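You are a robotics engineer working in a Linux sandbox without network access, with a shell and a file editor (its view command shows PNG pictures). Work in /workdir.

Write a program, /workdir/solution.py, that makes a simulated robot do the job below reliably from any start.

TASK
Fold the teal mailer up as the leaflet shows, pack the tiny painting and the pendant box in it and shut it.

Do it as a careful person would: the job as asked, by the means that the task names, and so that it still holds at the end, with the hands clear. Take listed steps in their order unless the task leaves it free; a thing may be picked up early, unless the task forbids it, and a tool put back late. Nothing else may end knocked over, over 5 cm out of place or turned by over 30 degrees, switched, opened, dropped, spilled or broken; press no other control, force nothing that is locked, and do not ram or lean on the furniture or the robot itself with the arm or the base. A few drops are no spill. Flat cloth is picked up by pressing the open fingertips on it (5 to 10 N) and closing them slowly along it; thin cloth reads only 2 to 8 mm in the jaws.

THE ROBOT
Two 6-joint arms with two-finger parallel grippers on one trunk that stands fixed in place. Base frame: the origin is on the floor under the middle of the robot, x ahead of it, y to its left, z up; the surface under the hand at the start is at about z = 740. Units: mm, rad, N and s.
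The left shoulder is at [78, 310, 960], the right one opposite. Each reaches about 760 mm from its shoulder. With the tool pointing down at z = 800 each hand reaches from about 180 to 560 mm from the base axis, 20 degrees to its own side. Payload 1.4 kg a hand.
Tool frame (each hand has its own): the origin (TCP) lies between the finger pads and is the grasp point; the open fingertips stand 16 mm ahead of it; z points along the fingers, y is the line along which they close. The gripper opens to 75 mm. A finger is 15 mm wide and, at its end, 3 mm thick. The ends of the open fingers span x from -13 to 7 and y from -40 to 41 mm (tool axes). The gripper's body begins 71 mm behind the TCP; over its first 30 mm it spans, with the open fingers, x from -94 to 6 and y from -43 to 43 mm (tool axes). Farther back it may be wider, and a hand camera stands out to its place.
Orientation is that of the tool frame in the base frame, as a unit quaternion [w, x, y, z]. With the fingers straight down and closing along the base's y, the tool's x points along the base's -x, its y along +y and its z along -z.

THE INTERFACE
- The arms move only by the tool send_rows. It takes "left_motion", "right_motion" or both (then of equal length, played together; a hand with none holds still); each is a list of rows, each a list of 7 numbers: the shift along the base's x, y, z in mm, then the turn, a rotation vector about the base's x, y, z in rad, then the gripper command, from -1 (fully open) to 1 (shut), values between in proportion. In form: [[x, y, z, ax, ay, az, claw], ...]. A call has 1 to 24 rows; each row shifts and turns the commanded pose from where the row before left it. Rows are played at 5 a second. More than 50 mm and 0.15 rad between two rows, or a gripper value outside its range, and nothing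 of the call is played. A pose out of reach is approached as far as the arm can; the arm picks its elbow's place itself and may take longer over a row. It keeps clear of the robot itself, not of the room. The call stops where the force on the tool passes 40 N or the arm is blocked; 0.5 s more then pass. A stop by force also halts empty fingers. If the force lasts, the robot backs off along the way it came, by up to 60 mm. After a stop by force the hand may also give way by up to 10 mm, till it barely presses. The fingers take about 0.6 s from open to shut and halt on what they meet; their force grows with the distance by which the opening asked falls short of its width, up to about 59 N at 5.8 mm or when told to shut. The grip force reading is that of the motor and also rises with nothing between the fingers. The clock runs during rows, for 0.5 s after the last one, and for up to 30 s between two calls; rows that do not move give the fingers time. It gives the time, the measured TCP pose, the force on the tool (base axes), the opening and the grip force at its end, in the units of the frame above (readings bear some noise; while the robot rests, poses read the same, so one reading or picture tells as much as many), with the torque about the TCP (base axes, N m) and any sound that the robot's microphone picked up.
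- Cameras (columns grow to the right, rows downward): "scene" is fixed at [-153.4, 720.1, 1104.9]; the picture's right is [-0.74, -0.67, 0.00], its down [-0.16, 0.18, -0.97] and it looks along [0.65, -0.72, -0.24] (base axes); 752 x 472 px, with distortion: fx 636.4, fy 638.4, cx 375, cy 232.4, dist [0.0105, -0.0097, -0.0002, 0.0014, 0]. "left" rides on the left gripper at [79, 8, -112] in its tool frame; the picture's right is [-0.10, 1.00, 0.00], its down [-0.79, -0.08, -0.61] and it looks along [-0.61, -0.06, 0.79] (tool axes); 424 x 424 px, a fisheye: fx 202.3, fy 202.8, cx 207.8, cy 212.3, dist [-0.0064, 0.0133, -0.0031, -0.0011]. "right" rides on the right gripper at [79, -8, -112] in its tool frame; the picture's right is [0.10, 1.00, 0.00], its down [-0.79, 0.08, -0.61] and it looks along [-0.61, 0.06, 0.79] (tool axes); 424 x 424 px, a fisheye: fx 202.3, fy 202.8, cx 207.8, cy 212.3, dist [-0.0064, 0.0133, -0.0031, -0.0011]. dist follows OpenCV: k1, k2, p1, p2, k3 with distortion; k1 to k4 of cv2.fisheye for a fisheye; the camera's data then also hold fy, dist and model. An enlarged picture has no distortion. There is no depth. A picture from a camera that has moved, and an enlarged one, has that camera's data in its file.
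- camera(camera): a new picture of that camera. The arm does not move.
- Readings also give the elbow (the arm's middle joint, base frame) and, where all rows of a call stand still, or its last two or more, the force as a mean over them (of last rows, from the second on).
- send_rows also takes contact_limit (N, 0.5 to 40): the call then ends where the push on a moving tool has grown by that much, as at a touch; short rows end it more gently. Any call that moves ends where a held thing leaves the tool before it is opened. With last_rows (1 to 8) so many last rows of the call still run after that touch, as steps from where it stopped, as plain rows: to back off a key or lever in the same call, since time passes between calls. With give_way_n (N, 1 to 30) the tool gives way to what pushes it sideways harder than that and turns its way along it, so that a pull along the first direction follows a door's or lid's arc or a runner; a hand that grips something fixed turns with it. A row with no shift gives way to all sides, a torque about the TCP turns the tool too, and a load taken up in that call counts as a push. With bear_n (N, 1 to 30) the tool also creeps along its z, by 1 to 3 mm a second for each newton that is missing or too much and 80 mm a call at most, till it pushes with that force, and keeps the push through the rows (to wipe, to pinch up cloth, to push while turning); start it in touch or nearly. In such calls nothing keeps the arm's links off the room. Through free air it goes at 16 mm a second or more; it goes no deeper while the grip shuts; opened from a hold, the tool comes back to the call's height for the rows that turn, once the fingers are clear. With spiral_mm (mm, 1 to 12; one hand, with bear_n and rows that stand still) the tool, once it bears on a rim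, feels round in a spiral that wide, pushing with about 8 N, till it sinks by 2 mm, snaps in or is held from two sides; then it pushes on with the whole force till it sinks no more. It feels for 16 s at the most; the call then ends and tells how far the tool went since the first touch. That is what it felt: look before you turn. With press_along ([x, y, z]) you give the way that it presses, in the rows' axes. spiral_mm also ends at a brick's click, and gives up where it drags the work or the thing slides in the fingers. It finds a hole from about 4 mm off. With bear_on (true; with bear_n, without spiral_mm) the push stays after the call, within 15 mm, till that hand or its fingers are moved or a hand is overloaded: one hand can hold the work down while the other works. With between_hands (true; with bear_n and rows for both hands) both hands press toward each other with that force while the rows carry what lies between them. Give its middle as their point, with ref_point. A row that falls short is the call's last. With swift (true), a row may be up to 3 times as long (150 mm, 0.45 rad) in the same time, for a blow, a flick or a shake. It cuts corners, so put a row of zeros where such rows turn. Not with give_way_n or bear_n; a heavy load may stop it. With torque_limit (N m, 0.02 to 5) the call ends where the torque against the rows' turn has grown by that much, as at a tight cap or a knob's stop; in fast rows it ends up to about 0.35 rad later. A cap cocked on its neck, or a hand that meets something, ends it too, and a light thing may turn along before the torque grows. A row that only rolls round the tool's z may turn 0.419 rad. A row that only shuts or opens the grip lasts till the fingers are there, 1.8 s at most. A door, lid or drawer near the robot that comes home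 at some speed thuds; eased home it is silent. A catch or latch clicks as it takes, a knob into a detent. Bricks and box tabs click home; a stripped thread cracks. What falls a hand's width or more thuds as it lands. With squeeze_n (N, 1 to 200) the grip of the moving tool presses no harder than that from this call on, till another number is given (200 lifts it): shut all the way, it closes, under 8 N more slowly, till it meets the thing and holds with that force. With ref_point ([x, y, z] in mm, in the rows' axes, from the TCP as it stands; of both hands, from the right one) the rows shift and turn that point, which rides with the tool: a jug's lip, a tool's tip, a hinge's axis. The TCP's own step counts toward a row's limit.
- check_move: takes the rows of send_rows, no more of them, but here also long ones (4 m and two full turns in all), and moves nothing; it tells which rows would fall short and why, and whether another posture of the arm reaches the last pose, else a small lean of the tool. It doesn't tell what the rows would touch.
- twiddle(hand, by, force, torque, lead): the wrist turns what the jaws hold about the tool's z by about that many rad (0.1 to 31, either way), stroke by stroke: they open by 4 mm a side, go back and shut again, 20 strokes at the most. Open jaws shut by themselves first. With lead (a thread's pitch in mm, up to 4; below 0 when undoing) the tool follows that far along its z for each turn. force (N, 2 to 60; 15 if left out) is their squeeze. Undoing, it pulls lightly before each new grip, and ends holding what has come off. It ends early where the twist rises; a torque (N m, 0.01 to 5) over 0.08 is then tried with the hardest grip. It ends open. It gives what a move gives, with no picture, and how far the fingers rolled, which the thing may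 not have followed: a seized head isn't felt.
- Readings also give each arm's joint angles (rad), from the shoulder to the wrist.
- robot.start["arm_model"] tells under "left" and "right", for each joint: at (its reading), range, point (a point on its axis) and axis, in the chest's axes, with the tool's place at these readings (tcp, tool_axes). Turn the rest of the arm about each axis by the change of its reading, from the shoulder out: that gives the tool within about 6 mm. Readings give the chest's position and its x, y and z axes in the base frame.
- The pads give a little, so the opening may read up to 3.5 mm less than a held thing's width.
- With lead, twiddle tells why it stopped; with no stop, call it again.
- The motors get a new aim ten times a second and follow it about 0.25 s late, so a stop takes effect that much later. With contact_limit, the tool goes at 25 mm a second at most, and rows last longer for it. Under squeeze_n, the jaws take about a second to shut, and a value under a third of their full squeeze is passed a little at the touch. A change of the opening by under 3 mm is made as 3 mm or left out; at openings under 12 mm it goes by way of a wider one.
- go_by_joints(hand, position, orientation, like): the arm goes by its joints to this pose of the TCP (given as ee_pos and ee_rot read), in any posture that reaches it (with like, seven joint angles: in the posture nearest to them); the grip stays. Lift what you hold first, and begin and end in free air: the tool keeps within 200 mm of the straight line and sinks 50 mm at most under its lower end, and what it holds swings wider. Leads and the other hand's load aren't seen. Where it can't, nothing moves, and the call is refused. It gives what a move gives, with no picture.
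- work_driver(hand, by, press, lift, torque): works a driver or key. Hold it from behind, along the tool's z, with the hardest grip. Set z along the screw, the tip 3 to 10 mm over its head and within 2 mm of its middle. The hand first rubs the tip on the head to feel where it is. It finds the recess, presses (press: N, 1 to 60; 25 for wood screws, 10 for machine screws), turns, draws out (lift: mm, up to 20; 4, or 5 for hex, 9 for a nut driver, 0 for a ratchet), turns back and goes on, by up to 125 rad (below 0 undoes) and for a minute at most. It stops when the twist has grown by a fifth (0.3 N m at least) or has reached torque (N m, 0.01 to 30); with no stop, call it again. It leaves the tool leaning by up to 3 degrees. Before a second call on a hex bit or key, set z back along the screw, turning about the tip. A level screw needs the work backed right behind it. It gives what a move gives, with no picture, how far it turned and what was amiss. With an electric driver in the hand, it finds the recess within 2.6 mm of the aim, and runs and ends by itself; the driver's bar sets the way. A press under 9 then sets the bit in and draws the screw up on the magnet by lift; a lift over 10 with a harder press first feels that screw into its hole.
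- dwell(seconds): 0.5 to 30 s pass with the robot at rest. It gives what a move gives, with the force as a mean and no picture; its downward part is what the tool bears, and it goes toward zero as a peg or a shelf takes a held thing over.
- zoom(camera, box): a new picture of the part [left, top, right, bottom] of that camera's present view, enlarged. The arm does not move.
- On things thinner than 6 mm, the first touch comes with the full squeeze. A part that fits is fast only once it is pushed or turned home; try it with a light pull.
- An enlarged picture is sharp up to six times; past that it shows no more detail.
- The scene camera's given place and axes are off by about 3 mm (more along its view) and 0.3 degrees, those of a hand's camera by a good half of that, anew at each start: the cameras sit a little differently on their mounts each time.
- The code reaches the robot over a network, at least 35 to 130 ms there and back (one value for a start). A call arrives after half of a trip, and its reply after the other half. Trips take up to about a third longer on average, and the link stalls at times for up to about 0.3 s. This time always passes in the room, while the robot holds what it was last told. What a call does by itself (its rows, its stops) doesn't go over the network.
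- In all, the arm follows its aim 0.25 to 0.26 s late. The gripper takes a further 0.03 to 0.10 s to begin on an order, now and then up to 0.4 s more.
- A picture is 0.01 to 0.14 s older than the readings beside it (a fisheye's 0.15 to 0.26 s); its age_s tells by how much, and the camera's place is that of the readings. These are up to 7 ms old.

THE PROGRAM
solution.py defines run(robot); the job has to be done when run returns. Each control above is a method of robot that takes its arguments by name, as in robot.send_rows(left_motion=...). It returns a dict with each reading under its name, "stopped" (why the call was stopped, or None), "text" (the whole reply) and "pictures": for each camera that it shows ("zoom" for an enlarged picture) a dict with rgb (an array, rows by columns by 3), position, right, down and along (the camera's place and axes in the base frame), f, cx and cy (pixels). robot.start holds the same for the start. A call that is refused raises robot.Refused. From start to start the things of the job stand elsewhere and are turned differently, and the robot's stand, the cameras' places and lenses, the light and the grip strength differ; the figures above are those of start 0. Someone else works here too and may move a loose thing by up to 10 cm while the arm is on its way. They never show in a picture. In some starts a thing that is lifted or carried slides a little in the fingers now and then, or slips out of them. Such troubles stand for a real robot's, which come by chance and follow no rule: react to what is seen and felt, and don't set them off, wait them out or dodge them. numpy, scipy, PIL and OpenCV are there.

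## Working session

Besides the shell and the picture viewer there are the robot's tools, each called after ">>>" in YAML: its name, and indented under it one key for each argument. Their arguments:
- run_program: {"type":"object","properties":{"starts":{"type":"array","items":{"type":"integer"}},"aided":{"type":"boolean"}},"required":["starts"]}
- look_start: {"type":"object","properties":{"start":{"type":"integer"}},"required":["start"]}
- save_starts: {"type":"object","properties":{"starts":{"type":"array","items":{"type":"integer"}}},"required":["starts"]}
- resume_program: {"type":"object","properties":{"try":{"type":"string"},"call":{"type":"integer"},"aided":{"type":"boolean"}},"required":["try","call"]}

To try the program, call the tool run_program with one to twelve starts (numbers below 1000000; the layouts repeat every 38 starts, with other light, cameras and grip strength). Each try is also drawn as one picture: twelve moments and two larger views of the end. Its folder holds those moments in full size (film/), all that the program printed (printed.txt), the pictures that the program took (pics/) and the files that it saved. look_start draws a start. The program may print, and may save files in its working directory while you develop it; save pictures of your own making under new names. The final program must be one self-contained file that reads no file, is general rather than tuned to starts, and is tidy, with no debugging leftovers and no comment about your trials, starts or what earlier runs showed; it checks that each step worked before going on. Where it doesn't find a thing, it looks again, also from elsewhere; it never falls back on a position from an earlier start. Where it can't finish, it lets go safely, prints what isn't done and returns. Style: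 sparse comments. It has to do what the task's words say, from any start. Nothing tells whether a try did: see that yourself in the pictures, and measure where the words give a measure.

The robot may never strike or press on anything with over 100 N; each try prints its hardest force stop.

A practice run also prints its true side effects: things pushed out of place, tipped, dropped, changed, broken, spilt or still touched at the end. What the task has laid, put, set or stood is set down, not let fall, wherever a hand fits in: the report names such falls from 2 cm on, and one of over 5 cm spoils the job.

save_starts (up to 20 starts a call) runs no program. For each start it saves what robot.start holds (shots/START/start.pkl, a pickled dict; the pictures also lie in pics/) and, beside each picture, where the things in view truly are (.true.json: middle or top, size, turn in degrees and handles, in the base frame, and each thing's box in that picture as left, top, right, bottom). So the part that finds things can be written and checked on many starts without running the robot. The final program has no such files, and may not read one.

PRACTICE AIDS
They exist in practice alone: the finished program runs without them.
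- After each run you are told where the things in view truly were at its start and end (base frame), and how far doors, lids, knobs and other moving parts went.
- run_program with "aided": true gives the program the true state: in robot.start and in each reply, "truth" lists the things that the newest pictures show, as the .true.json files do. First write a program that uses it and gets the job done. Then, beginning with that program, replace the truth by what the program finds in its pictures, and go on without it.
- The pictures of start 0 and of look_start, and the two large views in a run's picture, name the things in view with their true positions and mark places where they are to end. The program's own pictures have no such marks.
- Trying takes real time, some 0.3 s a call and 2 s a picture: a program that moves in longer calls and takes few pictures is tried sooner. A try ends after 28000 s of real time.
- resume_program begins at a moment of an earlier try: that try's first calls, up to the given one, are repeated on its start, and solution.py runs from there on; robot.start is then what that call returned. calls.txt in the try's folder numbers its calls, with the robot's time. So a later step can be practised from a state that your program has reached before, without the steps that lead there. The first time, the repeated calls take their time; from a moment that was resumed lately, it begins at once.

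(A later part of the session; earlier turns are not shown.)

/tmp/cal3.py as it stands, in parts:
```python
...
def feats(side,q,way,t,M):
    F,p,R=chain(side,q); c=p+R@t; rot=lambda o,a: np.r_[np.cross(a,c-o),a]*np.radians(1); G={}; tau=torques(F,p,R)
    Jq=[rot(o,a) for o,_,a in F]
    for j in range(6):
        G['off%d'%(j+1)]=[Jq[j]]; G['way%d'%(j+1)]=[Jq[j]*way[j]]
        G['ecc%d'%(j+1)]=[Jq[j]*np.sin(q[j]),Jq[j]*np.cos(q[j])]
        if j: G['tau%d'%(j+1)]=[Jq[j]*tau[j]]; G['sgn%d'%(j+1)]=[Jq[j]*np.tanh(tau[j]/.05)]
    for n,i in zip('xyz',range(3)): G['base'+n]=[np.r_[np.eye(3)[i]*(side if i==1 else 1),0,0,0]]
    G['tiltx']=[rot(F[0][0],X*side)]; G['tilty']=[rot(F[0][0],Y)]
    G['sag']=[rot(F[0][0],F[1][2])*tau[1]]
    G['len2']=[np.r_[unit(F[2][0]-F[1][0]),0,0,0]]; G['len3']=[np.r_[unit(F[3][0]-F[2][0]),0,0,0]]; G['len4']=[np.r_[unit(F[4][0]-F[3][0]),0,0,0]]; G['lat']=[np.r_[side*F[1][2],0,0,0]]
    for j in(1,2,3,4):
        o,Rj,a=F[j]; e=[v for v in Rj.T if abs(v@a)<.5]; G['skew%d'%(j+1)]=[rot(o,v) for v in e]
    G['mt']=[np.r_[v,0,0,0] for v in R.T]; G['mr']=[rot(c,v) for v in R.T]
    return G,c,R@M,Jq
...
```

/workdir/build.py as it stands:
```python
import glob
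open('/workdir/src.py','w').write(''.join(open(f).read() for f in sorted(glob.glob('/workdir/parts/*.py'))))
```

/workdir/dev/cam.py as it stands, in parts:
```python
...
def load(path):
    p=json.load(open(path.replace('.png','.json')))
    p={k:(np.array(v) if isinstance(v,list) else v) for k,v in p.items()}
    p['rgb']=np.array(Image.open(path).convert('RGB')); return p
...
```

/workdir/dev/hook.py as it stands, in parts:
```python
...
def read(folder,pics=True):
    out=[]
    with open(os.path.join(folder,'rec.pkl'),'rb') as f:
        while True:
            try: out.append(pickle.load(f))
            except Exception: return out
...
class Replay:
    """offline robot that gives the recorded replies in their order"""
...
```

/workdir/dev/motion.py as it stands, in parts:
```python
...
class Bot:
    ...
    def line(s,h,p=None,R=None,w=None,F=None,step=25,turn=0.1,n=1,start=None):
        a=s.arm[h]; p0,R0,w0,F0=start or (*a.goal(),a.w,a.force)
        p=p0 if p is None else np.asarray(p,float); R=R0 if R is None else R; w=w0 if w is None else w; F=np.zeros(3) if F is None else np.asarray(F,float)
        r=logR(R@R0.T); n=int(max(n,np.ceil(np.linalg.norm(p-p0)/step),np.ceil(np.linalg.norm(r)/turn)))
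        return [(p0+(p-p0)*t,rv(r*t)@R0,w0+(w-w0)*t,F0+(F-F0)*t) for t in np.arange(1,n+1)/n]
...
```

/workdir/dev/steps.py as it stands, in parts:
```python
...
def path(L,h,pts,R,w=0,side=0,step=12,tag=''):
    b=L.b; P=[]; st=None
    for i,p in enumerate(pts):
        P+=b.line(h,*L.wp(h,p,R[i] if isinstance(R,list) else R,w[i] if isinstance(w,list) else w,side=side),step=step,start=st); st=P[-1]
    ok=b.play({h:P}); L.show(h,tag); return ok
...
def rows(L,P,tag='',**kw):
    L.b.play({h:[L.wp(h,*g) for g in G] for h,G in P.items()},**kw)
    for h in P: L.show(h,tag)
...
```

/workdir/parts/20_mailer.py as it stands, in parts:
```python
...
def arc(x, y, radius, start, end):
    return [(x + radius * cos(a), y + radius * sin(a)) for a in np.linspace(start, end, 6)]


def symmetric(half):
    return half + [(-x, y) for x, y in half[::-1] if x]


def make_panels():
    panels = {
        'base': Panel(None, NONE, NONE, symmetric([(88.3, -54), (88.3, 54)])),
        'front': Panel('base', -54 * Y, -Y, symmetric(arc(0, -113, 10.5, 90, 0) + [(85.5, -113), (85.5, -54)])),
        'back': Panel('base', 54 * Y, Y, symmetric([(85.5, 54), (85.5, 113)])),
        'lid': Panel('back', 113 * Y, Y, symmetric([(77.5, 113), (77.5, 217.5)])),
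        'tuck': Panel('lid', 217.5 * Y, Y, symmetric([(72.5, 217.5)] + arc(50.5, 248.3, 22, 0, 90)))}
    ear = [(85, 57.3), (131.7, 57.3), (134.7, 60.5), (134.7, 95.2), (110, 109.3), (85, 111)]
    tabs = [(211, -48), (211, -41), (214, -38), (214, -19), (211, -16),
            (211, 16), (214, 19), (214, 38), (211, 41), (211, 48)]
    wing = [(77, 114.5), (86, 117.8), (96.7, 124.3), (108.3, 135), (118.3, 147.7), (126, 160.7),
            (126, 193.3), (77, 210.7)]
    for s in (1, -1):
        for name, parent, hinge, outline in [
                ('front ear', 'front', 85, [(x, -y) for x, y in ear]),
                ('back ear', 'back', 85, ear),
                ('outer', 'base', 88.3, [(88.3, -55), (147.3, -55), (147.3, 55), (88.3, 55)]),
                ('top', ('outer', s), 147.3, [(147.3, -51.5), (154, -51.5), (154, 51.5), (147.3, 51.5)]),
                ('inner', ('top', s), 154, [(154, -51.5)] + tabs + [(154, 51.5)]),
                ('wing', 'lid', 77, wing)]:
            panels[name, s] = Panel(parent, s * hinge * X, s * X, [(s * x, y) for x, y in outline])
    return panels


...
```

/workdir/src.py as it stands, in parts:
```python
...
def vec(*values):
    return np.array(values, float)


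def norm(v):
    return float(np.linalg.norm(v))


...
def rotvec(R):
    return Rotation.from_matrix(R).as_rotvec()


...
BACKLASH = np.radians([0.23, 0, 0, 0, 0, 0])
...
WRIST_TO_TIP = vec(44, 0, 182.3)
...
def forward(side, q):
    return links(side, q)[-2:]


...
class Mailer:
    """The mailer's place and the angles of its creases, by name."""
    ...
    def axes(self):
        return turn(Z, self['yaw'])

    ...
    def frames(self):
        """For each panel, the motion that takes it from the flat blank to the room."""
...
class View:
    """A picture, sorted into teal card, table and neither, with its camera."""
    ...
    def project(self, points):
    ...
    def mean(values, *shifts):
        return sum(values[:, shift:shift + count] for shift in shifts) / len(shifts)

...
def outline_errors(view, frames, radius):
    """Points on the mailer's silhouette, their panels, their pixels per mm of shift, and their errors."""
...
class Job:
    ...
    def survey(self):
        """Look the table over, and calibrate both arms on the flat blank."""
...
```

```bash
cd /workdir; cat > /tmp/cal5.py <<'E'
import sys; sys.path[:0]=['/workdir/dev','/workdir']
import src as S, hook, numpy as np, glob, pickle
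from src import *
D=pickle.load(open('/tmp/cal.pkl','rb')); rows=[]
for k in D:
    if k=='48': continue
    R=hook.Replay('/workdir/runs/064_start'+k); job=S.Job(R); box={}
    def cal(shots,blank): box['s']=shots; raise hook.End()
    job.eyes.calibrate=cal; job.eyes.find_blank=lambda s:Mailer(D[k]['T'])
    try: job.survey()
    except hook.End: pass
    T=Mailer(D[k]['T'])
    for i,(sh,r) in enumerate(zip(box['s'],D[k]['rows'])):
        v=View(sh.picture,r['o'],r['A']); P,pan,g,e=outline_errors(v,T.frames(),4); q=v.project(P); L=(P-T.origin)@T.axes; gn=np.linalg.norm(g[:,:2],axis=1)
        to=v.origin-P; 
        rows.append(np.c_[np.full(len(e),int(k)),np.full(len(e),i),np.full(len(e),sh.arm is not None),L[:,:2],q,e,gn,g[:,2],(g[:,:2]@T.axes[:2,:2])/gn[:,None]])
A=np.vstack(rows); np.save('/tmp/res.npy',A)
E
python3 /tmp/cal5.py; cat > /tmp/cal6.py <<'E'
import numpy as np,cv2
A=np.load('/tmp/res.npy'); H=A[A[:,2]==1]; e=H[:,7]; print('hand',len(H),np.median(e),np.median(np.abs(e-np.median(e)))*1.48); Sx=A[A[:,2]==0]; print('scene',np.median(Sx[:,7]),np.median(np.abs(Sx[:,7]))*1.48)
for lo,hi in((-3,-.8),(-.8,-.4),(-.4,-.1),(-.1,.1),(.1,.4),(.4,.8),(.8,3)):
    m=(H[:,9]>lo)&(H[:,9]<hi); print('gz',lo,hi,m.sum(),np.median(e[m]).round(2))
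for lo,hi in((0,.4),(.4,.6),(.6,.8),(.8,1.1),(1.1,3)):
    m=(H[:,8]>lo)&(H[:,8]<hi); print('px/mm',lo,hi,m.sum(),np.median(e[m]).round(2))
rr=np.hypot(H[:,5]-210,H[:,6]-212)
for lo in range(0,220,30): m=(rr>lo)&(rr<lo+30); print('r',lo,m.sum(),np.median(e[m]).round(2))
im=np.full((900,960,3),255,np.uint8); key=np.round(H[:,3:5],0); U,inv=np.unique(key,axis=0,return_inverse=True); b=np.median(e)
for i,u in enumerate(U):
    m=inv.ravel()==i
    if m.sum()<15: continue
    d=np.median((e[m]-b)/H[m,8]); n=H[m,10:12].mean(0); p=np.array([480+2*u[0],620-2*u[1]]); q=p+n*[1,-1]*d*30
    cv2.circle(im,tuple(p.astype(int)),2,(0,0,0),-1); cv2.line(im,tuple(p.astype(int)),tuple(q.astype(int)),(0,0,255) if d>0 else (255,0,0),1)
cv2.imwrite('/tmp/m.png',im)
E
python3 /tmp/cal6.py
```

```text
hand 74970 -0.032406747341156006 0.2376543116569519
scene -0.015865325927734375 0.26354299545288085
gz -3 -0.8 1588 -0.02
gz -0.8 -0.4 5458 -0.08
gz -0.4 -0.1 11123 -0.07
gz -0.1 0.1 7327 -0.1
gz 0.1 0.4 27723 -0.02
gz 0.4 0.8 21311 -0.0
gz 0.8 3 440 -0.03
px/mm 0 0.4 38408 -0.03
px/mm 0.4 0.6 17443 -0.07
px/mm 0.6 0.8 9575 -0.05
px/mm 0.8 1.1 7474 0.04
px/mm 1.1 3 2070 0.12
r 0 2670 -0.07
r 30 8861 -0.05
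r 60 12017 -0.02
r 90 11569 -0.03
r 120 13212 -0.03
r 150 12812 -0.03
r 180 10783 -0.02
r 210 3046 -0.06
```

View /tmp/m.png

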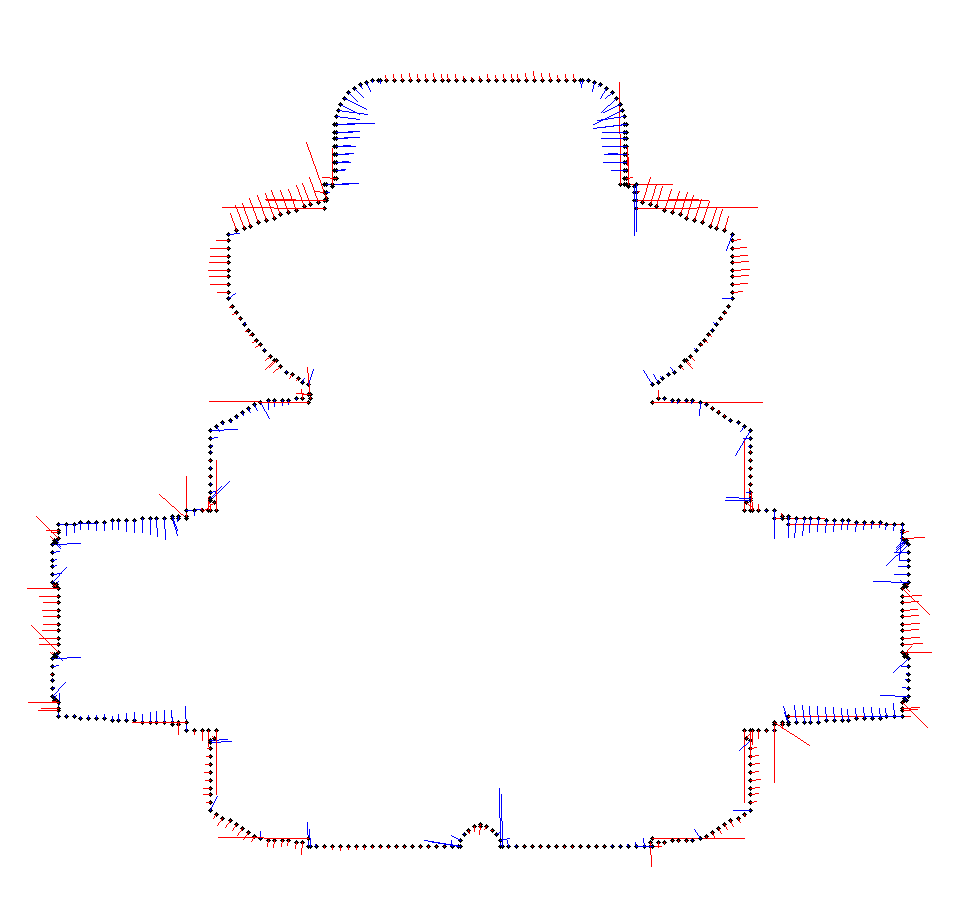

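```bash
cd /workdir; python3 - <<'E'
s=open('parts/20_mailer.py').read()
s=s.replace("symmetric([(72.5, 217.5)] + arc(50.5, 248.3, 22, 0, 90))","symmetric([(71.7, 217.5)] + arc(49.2, 248, 22.5, 0, 90))")
s=s.replace("(118.3, 147.7), (126, 160.7),\n            (126, 193.3), (77, 210.7)]","(118.4, 147.6), (126.6, 161.5),\n            (126.6, 194), (77, 211.6)]").replace("(108.3, 135)","(108.5, 134.8)")
s=s.replace("""    tabs = [(211, -48), (211, -41), (214, -38), (214, -19), (211, -16),
            (211, 16), (214, 19), (214, 38), (211, 41), (211, 48)]""","""    end = [(154, 50.8), (211.5, 47.8), (211.5, 40), (213.8, 38), (213.8, 19), (211.5, 17)]""")
s=s.replace("[(154, -51.5)] + tabs + [(154, 51.5)]","end + [(x, -y) for x, y in end[::-1]]").replace("[(147.3, -51.5), (154, -51.5), (154, 51.5), (147.3, 51.5)]","[(147.3, -51), (154, -51), (154, 51), (147.3, 51)]")
s=s.replace("(110, 109.3), (85, 111)]","(110, 109.3), (85, 111)]")
open('parts/20_mailer.py','w').write(s)
E
python3 build.py; python3 /tmp/cal1.py | cut -c1-40; python3 /tmp/cal3.py; python3 /tmp/cal4.py > /tmp/o.txt; head -48 /tmp/o.txt | paste - -  | expand -t 44; python3 /tmp/cal5.py; python3 /tmp/cal6.py | head -2
```

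```text
38 6 6.2 [-7.1 -1.6 -0.8] [385, 339, 366
39 8 6.8 [-6.1 -1.8  0.2] [395, 335, 348
40 7 6.3 [ 5.1 -2.4 -0.3] [409, 305, 301
41 5 8.7 [-1.6  3.5 -0.5] [393, 266, 351
42 8 7.6 [4.2 5.3 0.3] [387, 365, 385, 2
43 5 8.4 [-1.1  1.5  0.3] [349, 338, 369
44 8 7.3 [ 4.5  0.4 -0.1] [350, 331, 334
45 6 7.6 [-2.5 -2.1 -0.5] [383, 243, 336
46 7 6.9 [3.  2.1 0.6] [359, 286, 380, 2
47 6 6.3 [-8.9  3.7 -0.3] [374, 237, 296
48 7 7.2 [ 4.6 13.4  3.2] [420, 349, 246
49 8 6.6 [-2.7  2.5  0.8] [414, 310, 335
-2550.1115090691983                         off1   sd 0.30 mean -0.11 +- 0.10
way1   sd 0.00 mean -0.13 +- 0.01           ecc1   sd 0.07 
off2   sd 0.40 mean -0.54 +- 0.17           way2   sd 0.00 mean -0.07 +- 0.01
ecc2   sd 0.00                              tau2   sd 0.00 mean -0.66 +- 0.18
sgn2   sd 0.11 mean 0.10 +- 0.06            off3   sd 0.03 mean 0.10 +- 0.71
way3   sd 0.00 mean -0.02 +- 0.02           ecc3   sd 0.00 
tau3   sd 0.03 mean 0.07 +- 0.02            sgn3   sd 0.18 mean 0.10 +- 0.71
off4   sd 1.35 mean 0.79 +- 0.28            way4   sd 0.01 mean -0.07 +- 0.02
ecc4   sd 0.00                              tau4   sd 0.00 mean 0.17 +- 0.06
sgn4   sd 0.00 mean 0.01 +- 0.03            off5   sd 1.33 mean -0.14 +- 0.27
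way5   sd 0.04 mean -0.10 +- 0.02           ecc5   sd 0.02 
tau5   sd 0.16 mean -0.03 +- 0.08           sgn5   sd 0.00 mean 0.13 +- 0.02
off6   sd 1.66 mean -0.17 +- 0.34           way6   sd 0.09 mean -0.12 +- 0.02
ecc6   sd 0.01                              tau6   sd 0.03 mean -0.86 +- 0.82
sgn6   sd 0.00 mean 0.15 +- 0.06            basex  sd 5.45 mean -0.44 +- 1.14
basey  sd 3.23 mean 2.31 +- 0.81            basez  sd 1.15 mean 0.56 +- 0.71
tiltx  sd 0.17 mean -0.05 +- 0.05           tilty  sd 0.41 mean -0.89 +- 0.10
sag    sd 0.00 mean 0.72 +- 0.18            len2   sd 1.11 mean 3.42 +- 0.34
len3   sd 0.79 mean 2.91 +- 0.36            len4   sd 0.02 mean 1.47 +- 0.57
lat    sd 0.69 mean 0.13 +- 0.26            skew2  sd 0.12 
skew3  sd 0.00                              skew4  sd 0.00 
skew5  sd 0.00                              mt     sd 2.01 
mr     sd 0.20                              C      sd 0.59 
Q      sd 0.06                              ['basex', 'basey', 'basez', 'tiltx', 'tilty', 'off1', 'off2', 'off4', 'off5', 'off6', 'len2', 'len3', 'lat']
hand 74187 -0.016179561614990234 0.19092874526977538
scene 0.021108627319335938 0.22164666414260864
```

View /tmp/m.png

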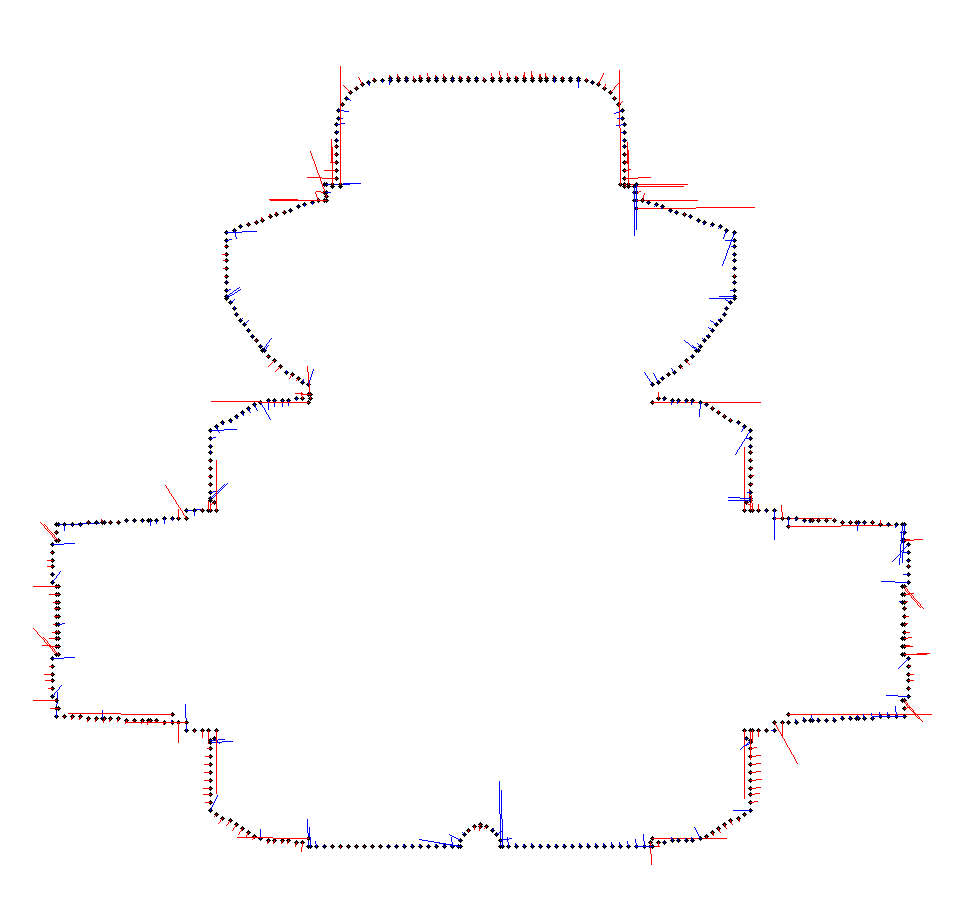

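```bash
cd /workdir; cat > /tmp/cal7.py <<'E'
import sys; sys.path[:0]=['/workdir/dev','/workdir']
from src import *; import pickle
np.set_printoptions(precision=1,suppress=True,linewidth=200)
D=pickle.load(open('/tmp/cal.pkl','rb'))
for k,h,side in [('47','left',1),('38','right',-1),('42','left',1),('40','left',1)]:
    t,M=D[k]['mounts'][h]; print(k,h)
    for r in D[k]['rows'][3:]:
        if r['arm']!=h: continue
        R=r['A']@M.T; p=r['o']-R@t; pg,Rg=forward(side,r['q']); w=np.degrees(rotvec(R@Rg.T))
        print('  tip',pg.round(0),'z',Rg[:,2],'err',p-pg,'tool',Rg.T@(p-pg),'rot',w,'wrist err',p-R@WRIST_TO_TIP-pg+Rg@WRIST_TO_TIP)
E
python3 /tmp/cal7.py
```

```text
47 left
  tip [380. 295. 943.] z [ 0.4 -0.  -0.9] err [-8.6  5.3 -1.6] tool [ 8.5  5.3 -2.3] rot [0.8 2.9 0.4] wrist err [0.7 2.5 0.1]
  tip [318.  20. 858.] z [ 0.7 -0.1 -0.7] err [ 5.7 12.  -7.6] tool [-6.4 10.9  8.6] rot [4.2 0.5 0.5] wrist err [ 6.7 -0.3 -4.4]
  tip [438.  22. 849.] z [ 0.  -0.1 -1. ] err [ 2.8 12.1 -2.5] tool [-7.7  9.9  1.7] rot [3.1 1.8 0.7] wrist err [ 8.1  2.7 -2.1]
  tip [433. -13. 840.] z [ 0.1 -0.4 -0.9] err [ 1.6  9.6 -7.6] tool [-1.2 11.9  3. ] rot [3.1 2.  0.6] wrist err [ 6.8  0.7 -4.8]
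  tip [415.  89. 825.] z [ 0.2 -0.8 -0.5] err [ 4.3  3.2 -6.4] tool [-3.6  7.5  1.2] rot [1.4 2.8 1.1] wrist err [ 6.2  1.  -3.3]
  tip [413.  85. 825.] z [ 0.1 -0.9 -0.5] err [ 1.   3.7 -9.1] tool [9.6 1.6 1.5] rot [1.5 2.7 0.7] wrist err [ 5.7 -0.  -4.6]
  tip [426.  16. 817.] z [ 0.1 -0.7 -0.7] err [  2.5   8.6 -10.9] tool [12.8 -5.7  2.1] rot [2.7 2.3 0.6] wrist err [ 7.9  1.  -4.7]
  tip [371.  38. 861.] z [ 0.4 -0.6 -0.7] err [  4.7  11.6 -13. ] tool [ 12.7 -12.    4.4] rot [3.3 2.  0.7] wrist err [ 8.7  2.5 -5.2]
  tip [293.  93. 912.] z [ 0.6 -0.4 -0.7] err [ 6.  13.5 -8.3] tool [15.8 -4.3  4.6] rot [3.7 0.2 0.5] wrist err [ 6.4  3.8 -6.4]
38 right
  tip [ 377. -299.  942.] z [ 0.4  0.  -0.9] err [-2.1  0.3 -3.1] tool [3.2 0.3 2. ] rot [2.6 2.5 1.1] wrist err [ 6.  -8.6 -2. ]
  tip [ 320. -139.  862.] z [ 0.7  0.1 -0.7] err [-1.4 -7.2 -9.9] tool [  1.9 -10.9   5.5] rot [-0.5  2.8  1.8] wrist err [ 7.4 -9.1 -4.8]
  tip [ 436. -139.  847.] z [ 0.   0.1 -1. ] err [ 0.2 -5.7  2.5] tool [-2.6 -4.8 -2.9] rot [ 1.4  3.  -0.4] wrist err [  9.3 -10.2  -0.2]
  tip [ 434. -105.  840.] z [ 0.1  0.4 -0.9] err [-0.  -6.   1.7] tool [-0.2 -4.8 -4. ] rot [1.7 3.1 0. ] wrist err [  8.9 -10.8  -2.4]
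  tip [ 416. -207.  823.] z [ 0.2  0.8 -0.5] err [ 7.2 -4.3  9. ] tool [-8.9  4.8 -7.1] rot [ 3.4  1.7 -0.6] wrist err [  8.1 -10.1  -1. ]
  tip [ 416. -206.  823.] z [ 0.2  0.9 -0.5] err [ 2.5 -1.3  5.1] tool [-3.9 -2.7 -3.3] rot [3.2 2.4 0. ] wrist err [ 7.9 -8.4 -1.6]
  tip [ 426. -136.  817.] z [ 0.1  0.7 -0.7] err [-1.4 -3.3 -2.1] tool [ 2.4  3.2 -1. ] rot [1.6 3.4 0.7] wrist err [ 9.  -8.2 -2.5]
  tip [ 370. -158.  861.] z [ 0.4  0.6 -0.7] err [-1.3 -3.9 -7.9] tool [2.6 8.1 2.8] rot [0.8 3.4 1.4] wrist err [ 8.7 -8.3 -3. ]
  tip [ 295. -214.  914.] z [ 0.6  0.4 -0.7] err [ -0.4  -5.1 -11. ] tool [5.8 9.  5.6] rot [0.  3.2 1.9] wrist err [ 8.2 -9.3 -3.9]
42 left
  tip [379. 303. 941.] z [ 0.4  0.  -0.9] err [-8.7  5.7  3. ] tool [ 6.5  5.9 -6.4] rot [1.6 1.5 2. ] wrist err [-3.8 -0.7  3.8]
  tip [248.  21. 861.] z [ 0.7 -0.1 -0.7] err [0.  2.4 2.1] tool [-2.6  1.  -1.6] rot [ 2.2 -2.7  1. ] wrist err [-7.7 -5.3 -1.6]
  tip [366.  20. 849.] z [ 0.1 -0.1 -1. ] err [1.8 6.1 0.3] tool [-4.3  4.7 -0.6] rot [ 3.2 -1.4  0.7] wrist err [-3.1 -3.8  2.4]
  tip [362. -13. 841.] z [ 0.1 -0.4 -0.9] err [ 1.7  5.3 -4.7] tool [-1.5  6.8  2.2] rot [ 3.1 -0.9  1.2] wrist err [-2.5 -3.5 -0.3]
  tip [343.  87. 824.] z [ 0.2 -0.8 -0.5] err [ 2.4  1.3 -8.4] tool [-1.3  8.   3.5] rot [2.5 0.8 1.8] wrist err [-1.1 -2.8 -1.6]
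  tip [344.  84. 826.] z [ 0.1 -0.9 -0.5] err [ 3.8  2.5 -5.2] tool [5.5 4.1 1. ] rot [2.2 0.6 1.7] wrist err [ 1.3 -3.3  0.1]
  tip [356.  16. 818.] z [ 0.1 -0.7 -0.7] err [ 4.5  2.4 -1.6] tool [ 4.8  2.3 -0. ] rot [ 2.4 -0.3  1.5] wrist err [ 1.1 -5.2  2.1]
  tip [300.  39. 862.] z [ 0.4 -0.6 -0.7] err [3.2 3.1 1.4] tool [ 4.2  1.2 -1.5] rot [ 1.9 -0.7  1.5] wrist err [-0.5 -4.4  2.5]
  tip [223.  92. 913.] z [ 0.6 -0.4 -0.7] err [2.9 3.5 7.1] tool [ 3.3  6.3 -4.5] rot [ 1.3 -2.3  1.1] wrist err [-3.  -2.1  2.3]
40 left
  tip [377. 299. 943.] z [ 0.4 -0.  -0.9] err [-3.1  8.2  5.3] tool [ 0.7  8.1 -6.2] rot [-2.5 -0.   1.3] wrist err [-3.3 15.5  5.1]
  tip [320. 115. 864.] z [ 0.7 -0.1 -0.7] err [-5.1 -0.6  4.1] tool [ 1.2 -0.3 -6.4] rot [-3.1  0.3  0.8] wrist err [-4.9  6.2  2.4]
  tip [435. 116. 848.] z [ 0.  -0.1 -1. ] err [1.3 3.3 2.5] tool [-2.6  2.2 -2.7] rot [-2.6 -0.2  3.3] wrist err [-1.3 13.2  0.9]
  tip [433.  81. 841.] z [ 0.1 -0.4 -0.9] err [1.  3.3 4.1] tool [-1.3  1.3 -5. ] rot [-2.4  0.7  2.7] wrist err [-0.8 11.8  0.3]
  tip [413. 181. 822.] z [ 0.2 -0.9 -0.5] err [0.5 7.1 7.8] tool [-2.3 -2.9 -9.8] rot [-2.7  0.7  2.2] wrist err [-4.3 11.9  0.1]
  tip [413. 180. 826.] z [ 0.2 -0.9 -0.5] err [-2.7  2.8  8.3] tool [-5.6 -2.1 -7. ] rot [-2.7  0.8  1.6] wrist err [-4.8  8.   2.4]
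  tip [426. 110. 818.] z [ 0.1 -0.7 -0.7] err [-4.2  1.6  6.5] tool [-4.7 -1.  -6.3] rot [-2.2  1.4  1.6] wrist err [-3.4  6.2  3.7]
  tip [369. 133. 863.] z [ 0.4 -0.6 -0.7] err [-6.1  1.7  4.8] tool [-4.  -0.8 -6.9] rot [-2.7  1.3  1.1] wrist err [-4.7  5.8  3.5]
  tip [295. 189. 917.] z [ 0.6 -0.4 -0.7] err [-7.4 -0.8  1.7] tool [-3.8 -3.6 -5.5] rot [-3.2  0.9  0.6] wrist err [-5.5  5.1  2.3]
```

```bash
cd /workdir; python3 - <<'E'
s=open('/tmp/cal3.py').read()
s=s.replace("    G['mt']=","""    m=vec(1,side,1); W=(F[4][0]*m-vec(300,200,1000))/200
    for i in range(3):
        for j in range(3): G['lena'+'xyz'[i]+'xyz'[j]]=[np.r_[np.eye(3)[i]*m*W[j],0,0,0]]
    G['len1']=[np.r_[F[1][1][:,0],0,0,0]]
    for i in range(3): G['lenm'+'xyz'[i]]=[np.r_[R[:,i]*m[i],0,0,0]]
    for j in range(6): G['scl%d'%(j+1)]=[Jq[j]*(q[j]-[.3,.3,2.,.4,1.3,0][j])]
    G['mt']=""")
open('/tmp/cal3.py','w').write(s)
E
python3 /tmp/cal3.py; python3 /tmp/cal4.py > /tmp/o.txt; head -1 /tmp/o.txt; head -66 /tmp/o.txt | tail -n +2 | awk '{m=($5==""?0:$5); sd=($7==""?1:$7); if ($3>0.04 || m*m>4*sd*sd) print}' | paste - -  | expand -t 44
```

```text
-2638.2679700307453
off1   sd 0.28 mean -0.15 +- 0.10           way1   sd 0.00 mean -0.11 +- 0.01
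ecc1   sd 0.09                              off2   sd 0.36 mean 0.17 +- 0.41
way2   sd 0.00 mean -0.08 +- 0.01           sgn2   sd 0.09 mean 0.07 +- 0.05
sgn3   sd 0.26 mean 0.33 +- 0.73            off4   sd 1.34 mean 0.41 +- 0.33
tau4   sd 0.01 mean 0.37 +- 0.17            off5   sd 1.33 mean -0.10 +- 0.28
way5   sd 0.00 mean -0.07 +- 0.01           sgn5   sd 0.00 mean 0.14 +- 0.02
off6   sd 1.65 mean -0.25 +- 0.34           way6   sd 0.07 mean -0.13 +- 0.02
tau6   sd 0.09 mean -0.34 +- 0.84           sgn6   sd 0.00 mean 0.23 +- 0.07
basex  sd 5.45 mean 0.30 +- 1.65            basey  sd 3.34 mean 2.24 +- 1.08
basez  sd 0.79 mean 0.92 +- 1.21            tiltx  sd 0.18 mean -0.17 +- 0.06
tilty  sd 0.39 mean -0.78 +- 0.10           len4   sd 0.12 mean -0.84 +- 0.85
lat    sd 0.07 mean -0.25 +- 0.54           skew2  sd 0.11 
lenaxz sd 1.23 mean -1.73 +- 0.75           lenayy sd 1.20 mean 0.45 +- 1.15
lenayz sd 2.09 mean -0.30 +- 0.68           lenazy sd 0.13 mean 0.89 +- 0.35
lenazz sd 1.70 mean 1.35 +- 1.40            lenmx  sd 1.37 mean 1.72 +- 0.38
lenmy  sd 0.40 mean 0.18 +- 0.26            lenmz  sd 1.81 mean 0.80 +- 0.74
scl1   sd 0.05 mean 0.11 +- 0.04            scl6   sd 0.00 mean 0.08 +- 0.03
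mt     sd 1.00                              mr     sd 0.20 
C      sd 0.51                              Q      sd 0.06 
```

```bash
cd /workdir; python3 - <<'E'
s=open('/tmp/cal3.py').read()
s=s.replace("    G['len1']=","""    for i in range(3):
        a=np.eye(3)[i]*(1 if i==1 else side); G['rw'+'xyz'[i]]=[rot(F[4][0],a)]; G['rt'+'xyz'[i]]=[rot(p-16*R[:,2],a)]
        G['tt'+'xyz'[i]]=[rot(p-16*R[:,2],R[:,i]*(1 if i==1 else side))]
    G['len1']=""")
open('/tmp/cal3.py','w').write(s)
E
python3 /tmp/cal3.py; python3 /tmp/cal4.py > /tmp/o.txt; head -1 /tmp/o.txt; head -76 /tmp/o.txt | tail -n +2 | grep ' sd ' | awk '{m=($5==""?0:$5); sd=($7==""?1:$7); if ($3>0.04 || m*m>4*sd*sd) print}' | paste - -  | expand -t 44
```

```text
-2694.6712221633416
way1   sd 0.00 mean -0.11 +- 0.01           way2   sd 0.00 mean -0.07 +- 0.01
sgn2   sd 0.06 mean 0.07 +- 0.05            sgn3   sd 0.19 mean 0.32 +- 0.73
off4   sd 1.44 mean 0.62 +- 0.36            off5   sd 1.34 mean -0.08 +- 0.28
way5   sd 0.00 mean -0.07 +- 0.01           sgn5   sd 0.00 mean 0.15 +- 0.02
off6   sd 1.49 mean -0.13 +- 0.72           way6   sd 0.09 mean -0.11 +- 0.02
tau6   sd 0.05 mean -0.21 +- 0.83           sgn6   sd 0.00 mean 0.25 +- 0.07
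basex  sd 5.37 mean -0.04 +- 1.79           basey  sd 3.37 mean 1.57 +- 1.84
basez  sd 0.73 mean 0.77 +- 1.91            tiltx  sd 0.19 mean -0.02 +- 0.46
tilty  sd 0.01 mean -1.09 +- 0.42           len3   sd 0.06 mean 1.01 +- 1.47
len4   sd 0.57 mean -0.06 +- 0.81           skew2  sd 0.29 
lenaxz sd 0.81 mean -1.03 +- 1.64           lenayy sd 1.09 mean 1.22 +- 1.18
lenayz sd 2.32 mean 0.20 +- 1.67            lenazz sd 0.90 mean 1.21 +- 1.51
rwx    sd 0.23 mean 0.09 +- 0.49            ttx    sd 0.18 mean 0.06 +- 0.04
rwy    sd 0.47 mean -0.24 +- 0.45           rty    sd 0.18 mean 0.55 +- 0.21
tty    sd 0.12 mean -0.21 +- 0.04           ttz    sd 0.81 mean 0.12 +- 0.72
len1   sd 0.08 mean 1.90 +- 1.29            lenmx  sd 1.28 mean 1.41 +- 0.37
lenmy  sd 0.26 mean 0.03 +- 0.59            lenmz  sd 1.78 mean 0.84 +- 0.73
scl1   sd 0.12 mean 0.07 +- 0.05            scl5   sd 0.06 mean -0.00 +- 0.21
scl6   sd 0.03 mean 0.08 +- 0.03            mt     sd 0.96 
C      sd 0.47                              Q      sd 0.06 
```

```bash
cd /workdir; cat > /tmp/cal8.py <<'E'
import numpy as np,pickle,sys
from scipy.optimize import minimize
np.set_printoptions(precision=2,suppress=True,linewidth=200)
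data=[d for d in pickle.load(open('/tmp/lin.pkl','rb')) if d['k']!='48']
def fit(groups,mean,verbose=True):
    K=[np.array([sum(d['G'][n]@d['G'][n].T for n in g) for g in groups]+[d['C'],d['Q']]) for d in data]
    def f(ls,out=False):
        v=np.exp(2*ls); nll=0; g=np.zeros(len(v)); Si=[]; A=np.eye(len(mean))/np.array([2 if n[:3] in('bas','len','lat') else .7 for n in mean])**2; b=np.zeros(len(mean)); Fs=[]
        for d,k in zip(data,K):
            S=np.tensordot(v,k,1)+d['NB']; sc=1/np.sqrt(np.diag(S)); L=np.linalg.cholesky(S*sc*sc[:,None]); I=np.linalg.inv(S*sc*sc[:,None])*sc*sc[:,None]; Si.append(I); nll+=np.log(np.diag(L)).sum()-np.log(sc).sum()
            F=np.hstack([d['G'][n] for n in mean]); Fs.append(F); A+=F.T@I@F; b+=F.T@I@d['y']
        m=np.linalg.solve(A,b); loo=[]
        for d,k,I,F in zip(data,K,Si,Fs):
            r=d['y']-F@m; a=I@r; nll+=.5*r@a; g+=v*np.tensordot(k,I-np.outer(a,a),2)
            if out: loo+=[np.linalg.solve(I[i:i+6,i:i+6],a[i:i+6])[:3] for i in range(6,len(a),6)]
        if out: return m,np.sqrt(np.diag(np.linalg.inv(A))),np.sqrt(np.mean(np.square(loo),0))
        return nll,g
    x0=np.log([1. for g in groups]+[.5,.05]); r=minimize(f,x0,jac=True,method='L-BFGS-B',bounds=[(-5,3)]*len(x0)); m,sd,loo=f(r.x,True); print('nll',round(r.fun),'loo',loo)
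    if verbose:
        print('  ',' '.join('%s=%.2f'%(g[0],np.exp(l)) for g,l in zip(groups+[['C'],['Q']],r.x))); print('  ',' '.join('%s=%.2f(%.2f)'%x for x in zip(mean,m,sd)))
way=['way%d'%j for j in range(1,7)]; aff=['lena'+a+b for a in 'xyz' for b in 'xyz']; rw=['rwx','rwy','rwz']; base=['basex','basey','basez']; lm=['lenmx','lenmy','lenmz']
o=[['off1','off2','off3'],['off4','off5','off6'],['mt'],['mr']]
fit(o,way,False); fit(o+[[b] for b in base],way+base,False)
fit(o+[[b] for b in base+rw],way+base+rw+['off2','off3','off4']+lm)
fit(o+[[b] for b in base+rw]+[aff],way+base+rw+['off2','off3','off4']+aff+lm)
fit(o+[[b] for b in base+rw]+[aff],way+base+rw+['off2','off3','off4']+aff+lm+['sgn5','sgn6','tau2','tau3','tau4','tau5'])
E
python3 /tmp/cal8.py
```

```text
nll -1849 loo [1.77 1.27 1.6 ]
nll -2052 loo [1.31 0.98 1.11]
nll -2216 loo [1.13 0.92 1.19]
   off1=0.19 off4=1.48 mt=1.62 mr=0.21 basex=5.41 basey=3.83 basez=0.90 rwx=0.15 rwy=0.37 rwz=0.06 C=1.01 Q=0.10
   way1=-0.14(0.01) way2=0.01(0.01) way3=0.04(0.02) way4=-0.08(0.02) way5=-0.18(0.02) way6=-0.16(0.02) basex=0.39(1.02) basey=1.68(0.79) basez=-1.48(0.35) rwx=-0.06(0.06) rwy=-0.65(0.09) rwz=0.22(0.04) off2=-0.00(0.06) off3=-0.45(0.08) off4=1.31(0.29) lenmx=0.59(0.35) lenmy=-0.01(0.36) lenmz=-1.63(0.39)
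nll -2486 loo [0.83 0.79 0.75]
   off1=0.18 off4=1.48 mt=1.66 mr=0.19 basex=5.38 basey=3.83 basez=0.77 rwx=0.17 rwy=0.40 rwz=0.01 lenaxx=0.68 C=0.61 Q=0.08
   way1=-0.13(0.01) way2=-0.07(0.01) way3=-0.04(0.02) way4=-0.07(0.02) way5=-0.12(0.01) way6=-0.13(0.01) basex=0.90(1.04) basey=1.21(0.81) basez=2.34(0.76) rwx=0.04(0.05) rwy=-0.79(0.09) rwz=0.03(0.08) off2=0.29(0.13) off3=0.27(0.10) off4=0.55(0.30) lenaxx=1.37(0.37) lenaxy=-1.14(0.34) lenaxz=-4.84(0.51) lenayx=-0.23(0.35) lenayy=0.71(0.32) lenayz=1.50(0.50) lenazx=1.78(0.46) lenazy=1.20(0.28) lenazz=1.47(0.44) lenmx=1.10(0.37) lenmy=0.39(0.36) lenmz=-1.66(0.64)
nll -2564 loo [0.77 0.77 0.63]
   off1=0.19 off4=1.48 mt=1.65 mr=0.21 basex=5.42 basey=3.72 basez=0.79 rwx=0.18 rwy=0.41 rwz=0.01 lenaxx=0.75 C=0.52 Q=0.07
   way1=-0.11(0.01) way2=-0.08(0.01) way3=-0.01(0.02) way4=-0.05(0.02) way5=-0.09(0.02) way6=-0.12(0.01) basex=1.04(1.04) basey=1.58(0.79) basez=3.53(0.75) rwx=-0.09(0.06) rwy=-0.83(0.10) rwz=0.13(0.08) off2=-0.13(0.14) off3=0.26(0.15) off4=0.53(0.30) lenaxx=1.67(0.37) lenaxy=-0.58(0.34) lenaxz=-4.43(0.52) lenayx=-0.03(0.36) lenayy=1.52(0.32) lenayz=0.91(0.49) lenazx=2.88(0.46) lenazy=0.47(0.29) lenazz=1.63(0.45) lenmx=1.47(0.37) lenmy=0.25(0.37) lenmz=-0.35(0.64) sgn5=0.13(0.02) sgn6=0.10(0.02) tau2=0.06(0.01) tau3=0.01(0.02) tau4=0.23(0.06) tau5=-0.03(0.08)
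```

```bash
cd /workdir; cat > /tmp/tr.py <<'E'
import sys; sys.path[:0]=['/workdir/dev','/workdir']
from src import *; import pickle,glob
np.set_printoptions(precision=2,suppress=True,linewidth=200)
for d in sorted(glob.glob('/workdir/runs/064_*')):
    T=pickle.load(open(d+'/track.pkl','rb'))
    for h,side in(('left',1),('right',-1)):
        A=np.array([t[h] for t in T]); aim,cmd,way,q=A.transpose(1,0,2); e=np.degrees(cmd-q); B=[];S=[]
        for j in range(6):
            m=np.abs(way[:,j])>.99; M=np.c_[way[m,j],np.ones(m.sum())]; c=np.linalg.lstsq(M,e[m,j],rcond=None)[0]; B.append(c); S.append(np.std(e[m,j]-M@c))
        B=np.array(B); err=np.array([forward(side,a)[0]-forward(side,b)[0] for a,b in zip(q-BACKLASH*way,aim)])
        print(d[-2:],h[0],'band',B[:,0],'bias',B[:,1],'sd',np.array(S),'tip',err.mean(0).round(1),err.std(0).round(1))
E
python3 /tmp/tr.py
```

```text
38 l band [0.13 1.2  1.06 1.45 1.19 1.5 ] bias [ 0.09  0.08 -0.44  0.25 -0.15  0.27] sd [0.18 0.41 0.41 0.68 0.38 0.48] tip [-0.2  0.2 -0. ] [4.1 3.5 2.2]
38 r band [0.38 1.08 0.92 1.44 1.2  1.34] bias [ 0.02 -0.02 -0.16  0.65 -0.05 -0.06] sd [0.18 0.5  0.23 0.55 0.42 0.3 ] tip [1.2 0.6 0.2] [3.5 1.6 2.8]
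39 l band [0.38 1.32 1.11 1.64 1.63 1.41] bias [ 0.02  0.34 -0.62  0.7  -0.31  0.11] sd [0.12 0.45 0.19 0.3  0.52 0.51] tip [-0.3 -0.4  0. ] [3.4 3.1 2.8]
39 r band [0.38 1.01 0.75 1.36 1.35 1.64] bias [ 0.14  0.08 -0.2   0.14 -0.07  0.36] sd [0.14 0.43 0.32 0.58 0.48 0.4 ] tip [-0.3  0.2  0.3] [4.1 3.5 3.6]
40 l band [0.34 0.96 1.13 1.48 1.21 1.22] bias [ 0.11  0.29 -0.37  0.05 -0.09 -0.02] sd [0.2  0.61 0.38 0.73 0.52 0.31] tip [-0.5 -0.1  1.1] [3.7 1.9 3.7]
40 r band [0.09 1.08 0.82 1.82 1.31 1.43] bias [-0.05  0.24 -0.46  0.25  0.11  0.09] sd [0.23 0.52 0.38 0.52 0.39 0.39] tip [-1.8  0.9 -0.2] [5.  3.2 1.9]
41 l band [0.26 1.29 1.06 1.61 1.4  1.31] bias [ 0.01  0.16 -0.37  0.04  0.13  0.09] sd [0.22 0.45 0.37 0.64 0.45 0.52] tip [-0.6 -0.6  0.2] [4.3 3.5 2.8]
41 r band [0.27 1.02 0.91 1.45 1.32 1.15] bias [ 0.01  0.01 -0.11  0.21 -0.27 -0.14] sd [0.31 0.58 0.28 0.48 0.42 0.41] tip [0.5 0.2 0.2] [3.9 2.8 4. ]
42 l band [0.27 0.97 0.79 1.38 1.34 1.69] bias [ 0.14  0.14 -0.2   0.22  0.03  0.47] sd [0.14 0.37 0.17 0.4  0.53 0.45] tip [-0.4 -0.6  0.8] [2.4 3.9 1.8]
42 r band [0.46 0.89 0.92 1.38 1.56 1.47] bias [ 0.07  0.18 -0.35  0.69 -0.09  0.36] sd [0.17 0.27 0.16 0.45 0.79 0.82] tip [0.  0.8 0.7] [1.6 4.2 2.5]
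43 l band [0.32 1.04 1.   1.49 1.29 1.33] bias [ 0.12  0.05 -0.43  0.26  0.13  0.24] sd [0.19 0.42 0.32 0.65 0.48 0.36] tip [-0.1 -0.2 -0.1] [3.7 3.2 2.7]
43 r band [0.27 1.2  1.13 1.6  1.31 1.23] bias [ 0.09  0.25 -0.55  0.47  0.05  0.08] sd [0.21 0.45 0.28 0.54 0.53 0.44] tip [-0.1  0.6  0.4] [3.9 3.2 3.2]
44 l band [0.33 0.88 0.94 1.38 1.4  1.27] bias [ 0.17  0.25 -0.45  0.36 -0.3  -0.12] sd [0.2  0.52 0.45 0.67 0.49 0.5 ] tip [-0.7  0.6 -0.1] [3.1 2.2 2.6]
44 r band [0.26 1.19 0.84 0.96 1.73 1.39] bias [ 0.11  0.59 -0.58  0.16 -0.11  0.16] sd [0.16 0.53 0.76 1.   0.53 0.68] tip [-1.4 -0.1  0.4] [3.2 3.  2.5]
45 l band [0.29 1.07 0.9  1.58 1.13 1.19] bias [ 0.12 -0.03 -0.3   0.25  0.    0.16] sd [0.13 0.5  0.26 0.51 0.49 0.3 ] tip [-0.  -0.3 -0.2] [3.9 3.3 2.5]
45 r band [0.31 1.01 0.82 1.53 1.34 1.03] bias [ 0.09  0.05 -0.14  0.65 -0.34  0.15] sd [0.17 0.51 0.17 0.26 0.41 0.53] tip [ 1.2 -0.2  0.4] [3.3 2.9 3.5]
46 l band [0.16 1.08 0.83 1.15 1.27 1.07] bias [ 0.08  0.21 -0.4   0.32  0.08  0.18] sd [0.17 0.32 0.31 0.42 0.45 0.5 ] tip [-0.3 -0.5  0.3] [3.4 3.2 2.1]
46 r band [0.3  0.84 0.68 1.33 1.33 1.21] bias [ 0.17  0.24 -0.14  0.38  0.    0.17] sd [0.21 0.34 0.19 0.5  0.67 0.37] tip [0.  0.6 1. ] [3.4 3.  2.2]
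47 l band [0.12 1.14 0.92 1.33 1.1  1.11] bias [ 0.19  0.05 -0.4   0.09  0.22  0.22] sd [0.19 0.34 0.16 0.28 0.43 0.58] tip [-0.5  0.2 -0.6] [3.3 3.3 2.3]
47 r band [0.27 1.19 1.14 1.41 1.1  1.21] bias [-0.    0.06 -0.46  0.42 -0.1  -0.16] sd [0.12 0.34 0.22 0.57 0.56 0.38] tip [-0.2  0.6 -0.3] [2.3 2.2 2.6]
48 l band [0.29 1.05 0.9  1.34 1.26 1.38] bias [ 0.01 -0.18 -0.15  0.02  0.04  0.3 ] sd [0.16 0.37 0.36 0.58 0.49 0.45] tip [-0.3 -0.7 -0.7] [3.5 3.4 3. ]
48 r band [0.34 1.04 1.06 1.44 1.3  1.19] bias [ 0.13  0.03 -0.28  0.4   0.12  0.12] sd [0.19 0.45 0.27 0.56 0.58 0.46] tip [1.  0.5 0.5] [3.  3.  3.7]
49 l band [0.28 1.1  0.95 1.41 1.49 1.46] bias [ 0.02  0.11 -0.49  0.41  0.19 -0.01] sd [0.13 0.45 0.28 0.64 0.49 0.51] tip [-0.7 -0.9 -0.4] [4.3 3.1 2.9]
49 r band [0.34 1.1  0.64 1.7  1.27 1.46] bias [ 0.01 -0.04  0.07  0.73 -0.1  -0.12] sd [0.18 0.45 0.24 0.47 0.61 0.45] tip [0.8 0.8 0.1] [4.  3.1 3.8]
```

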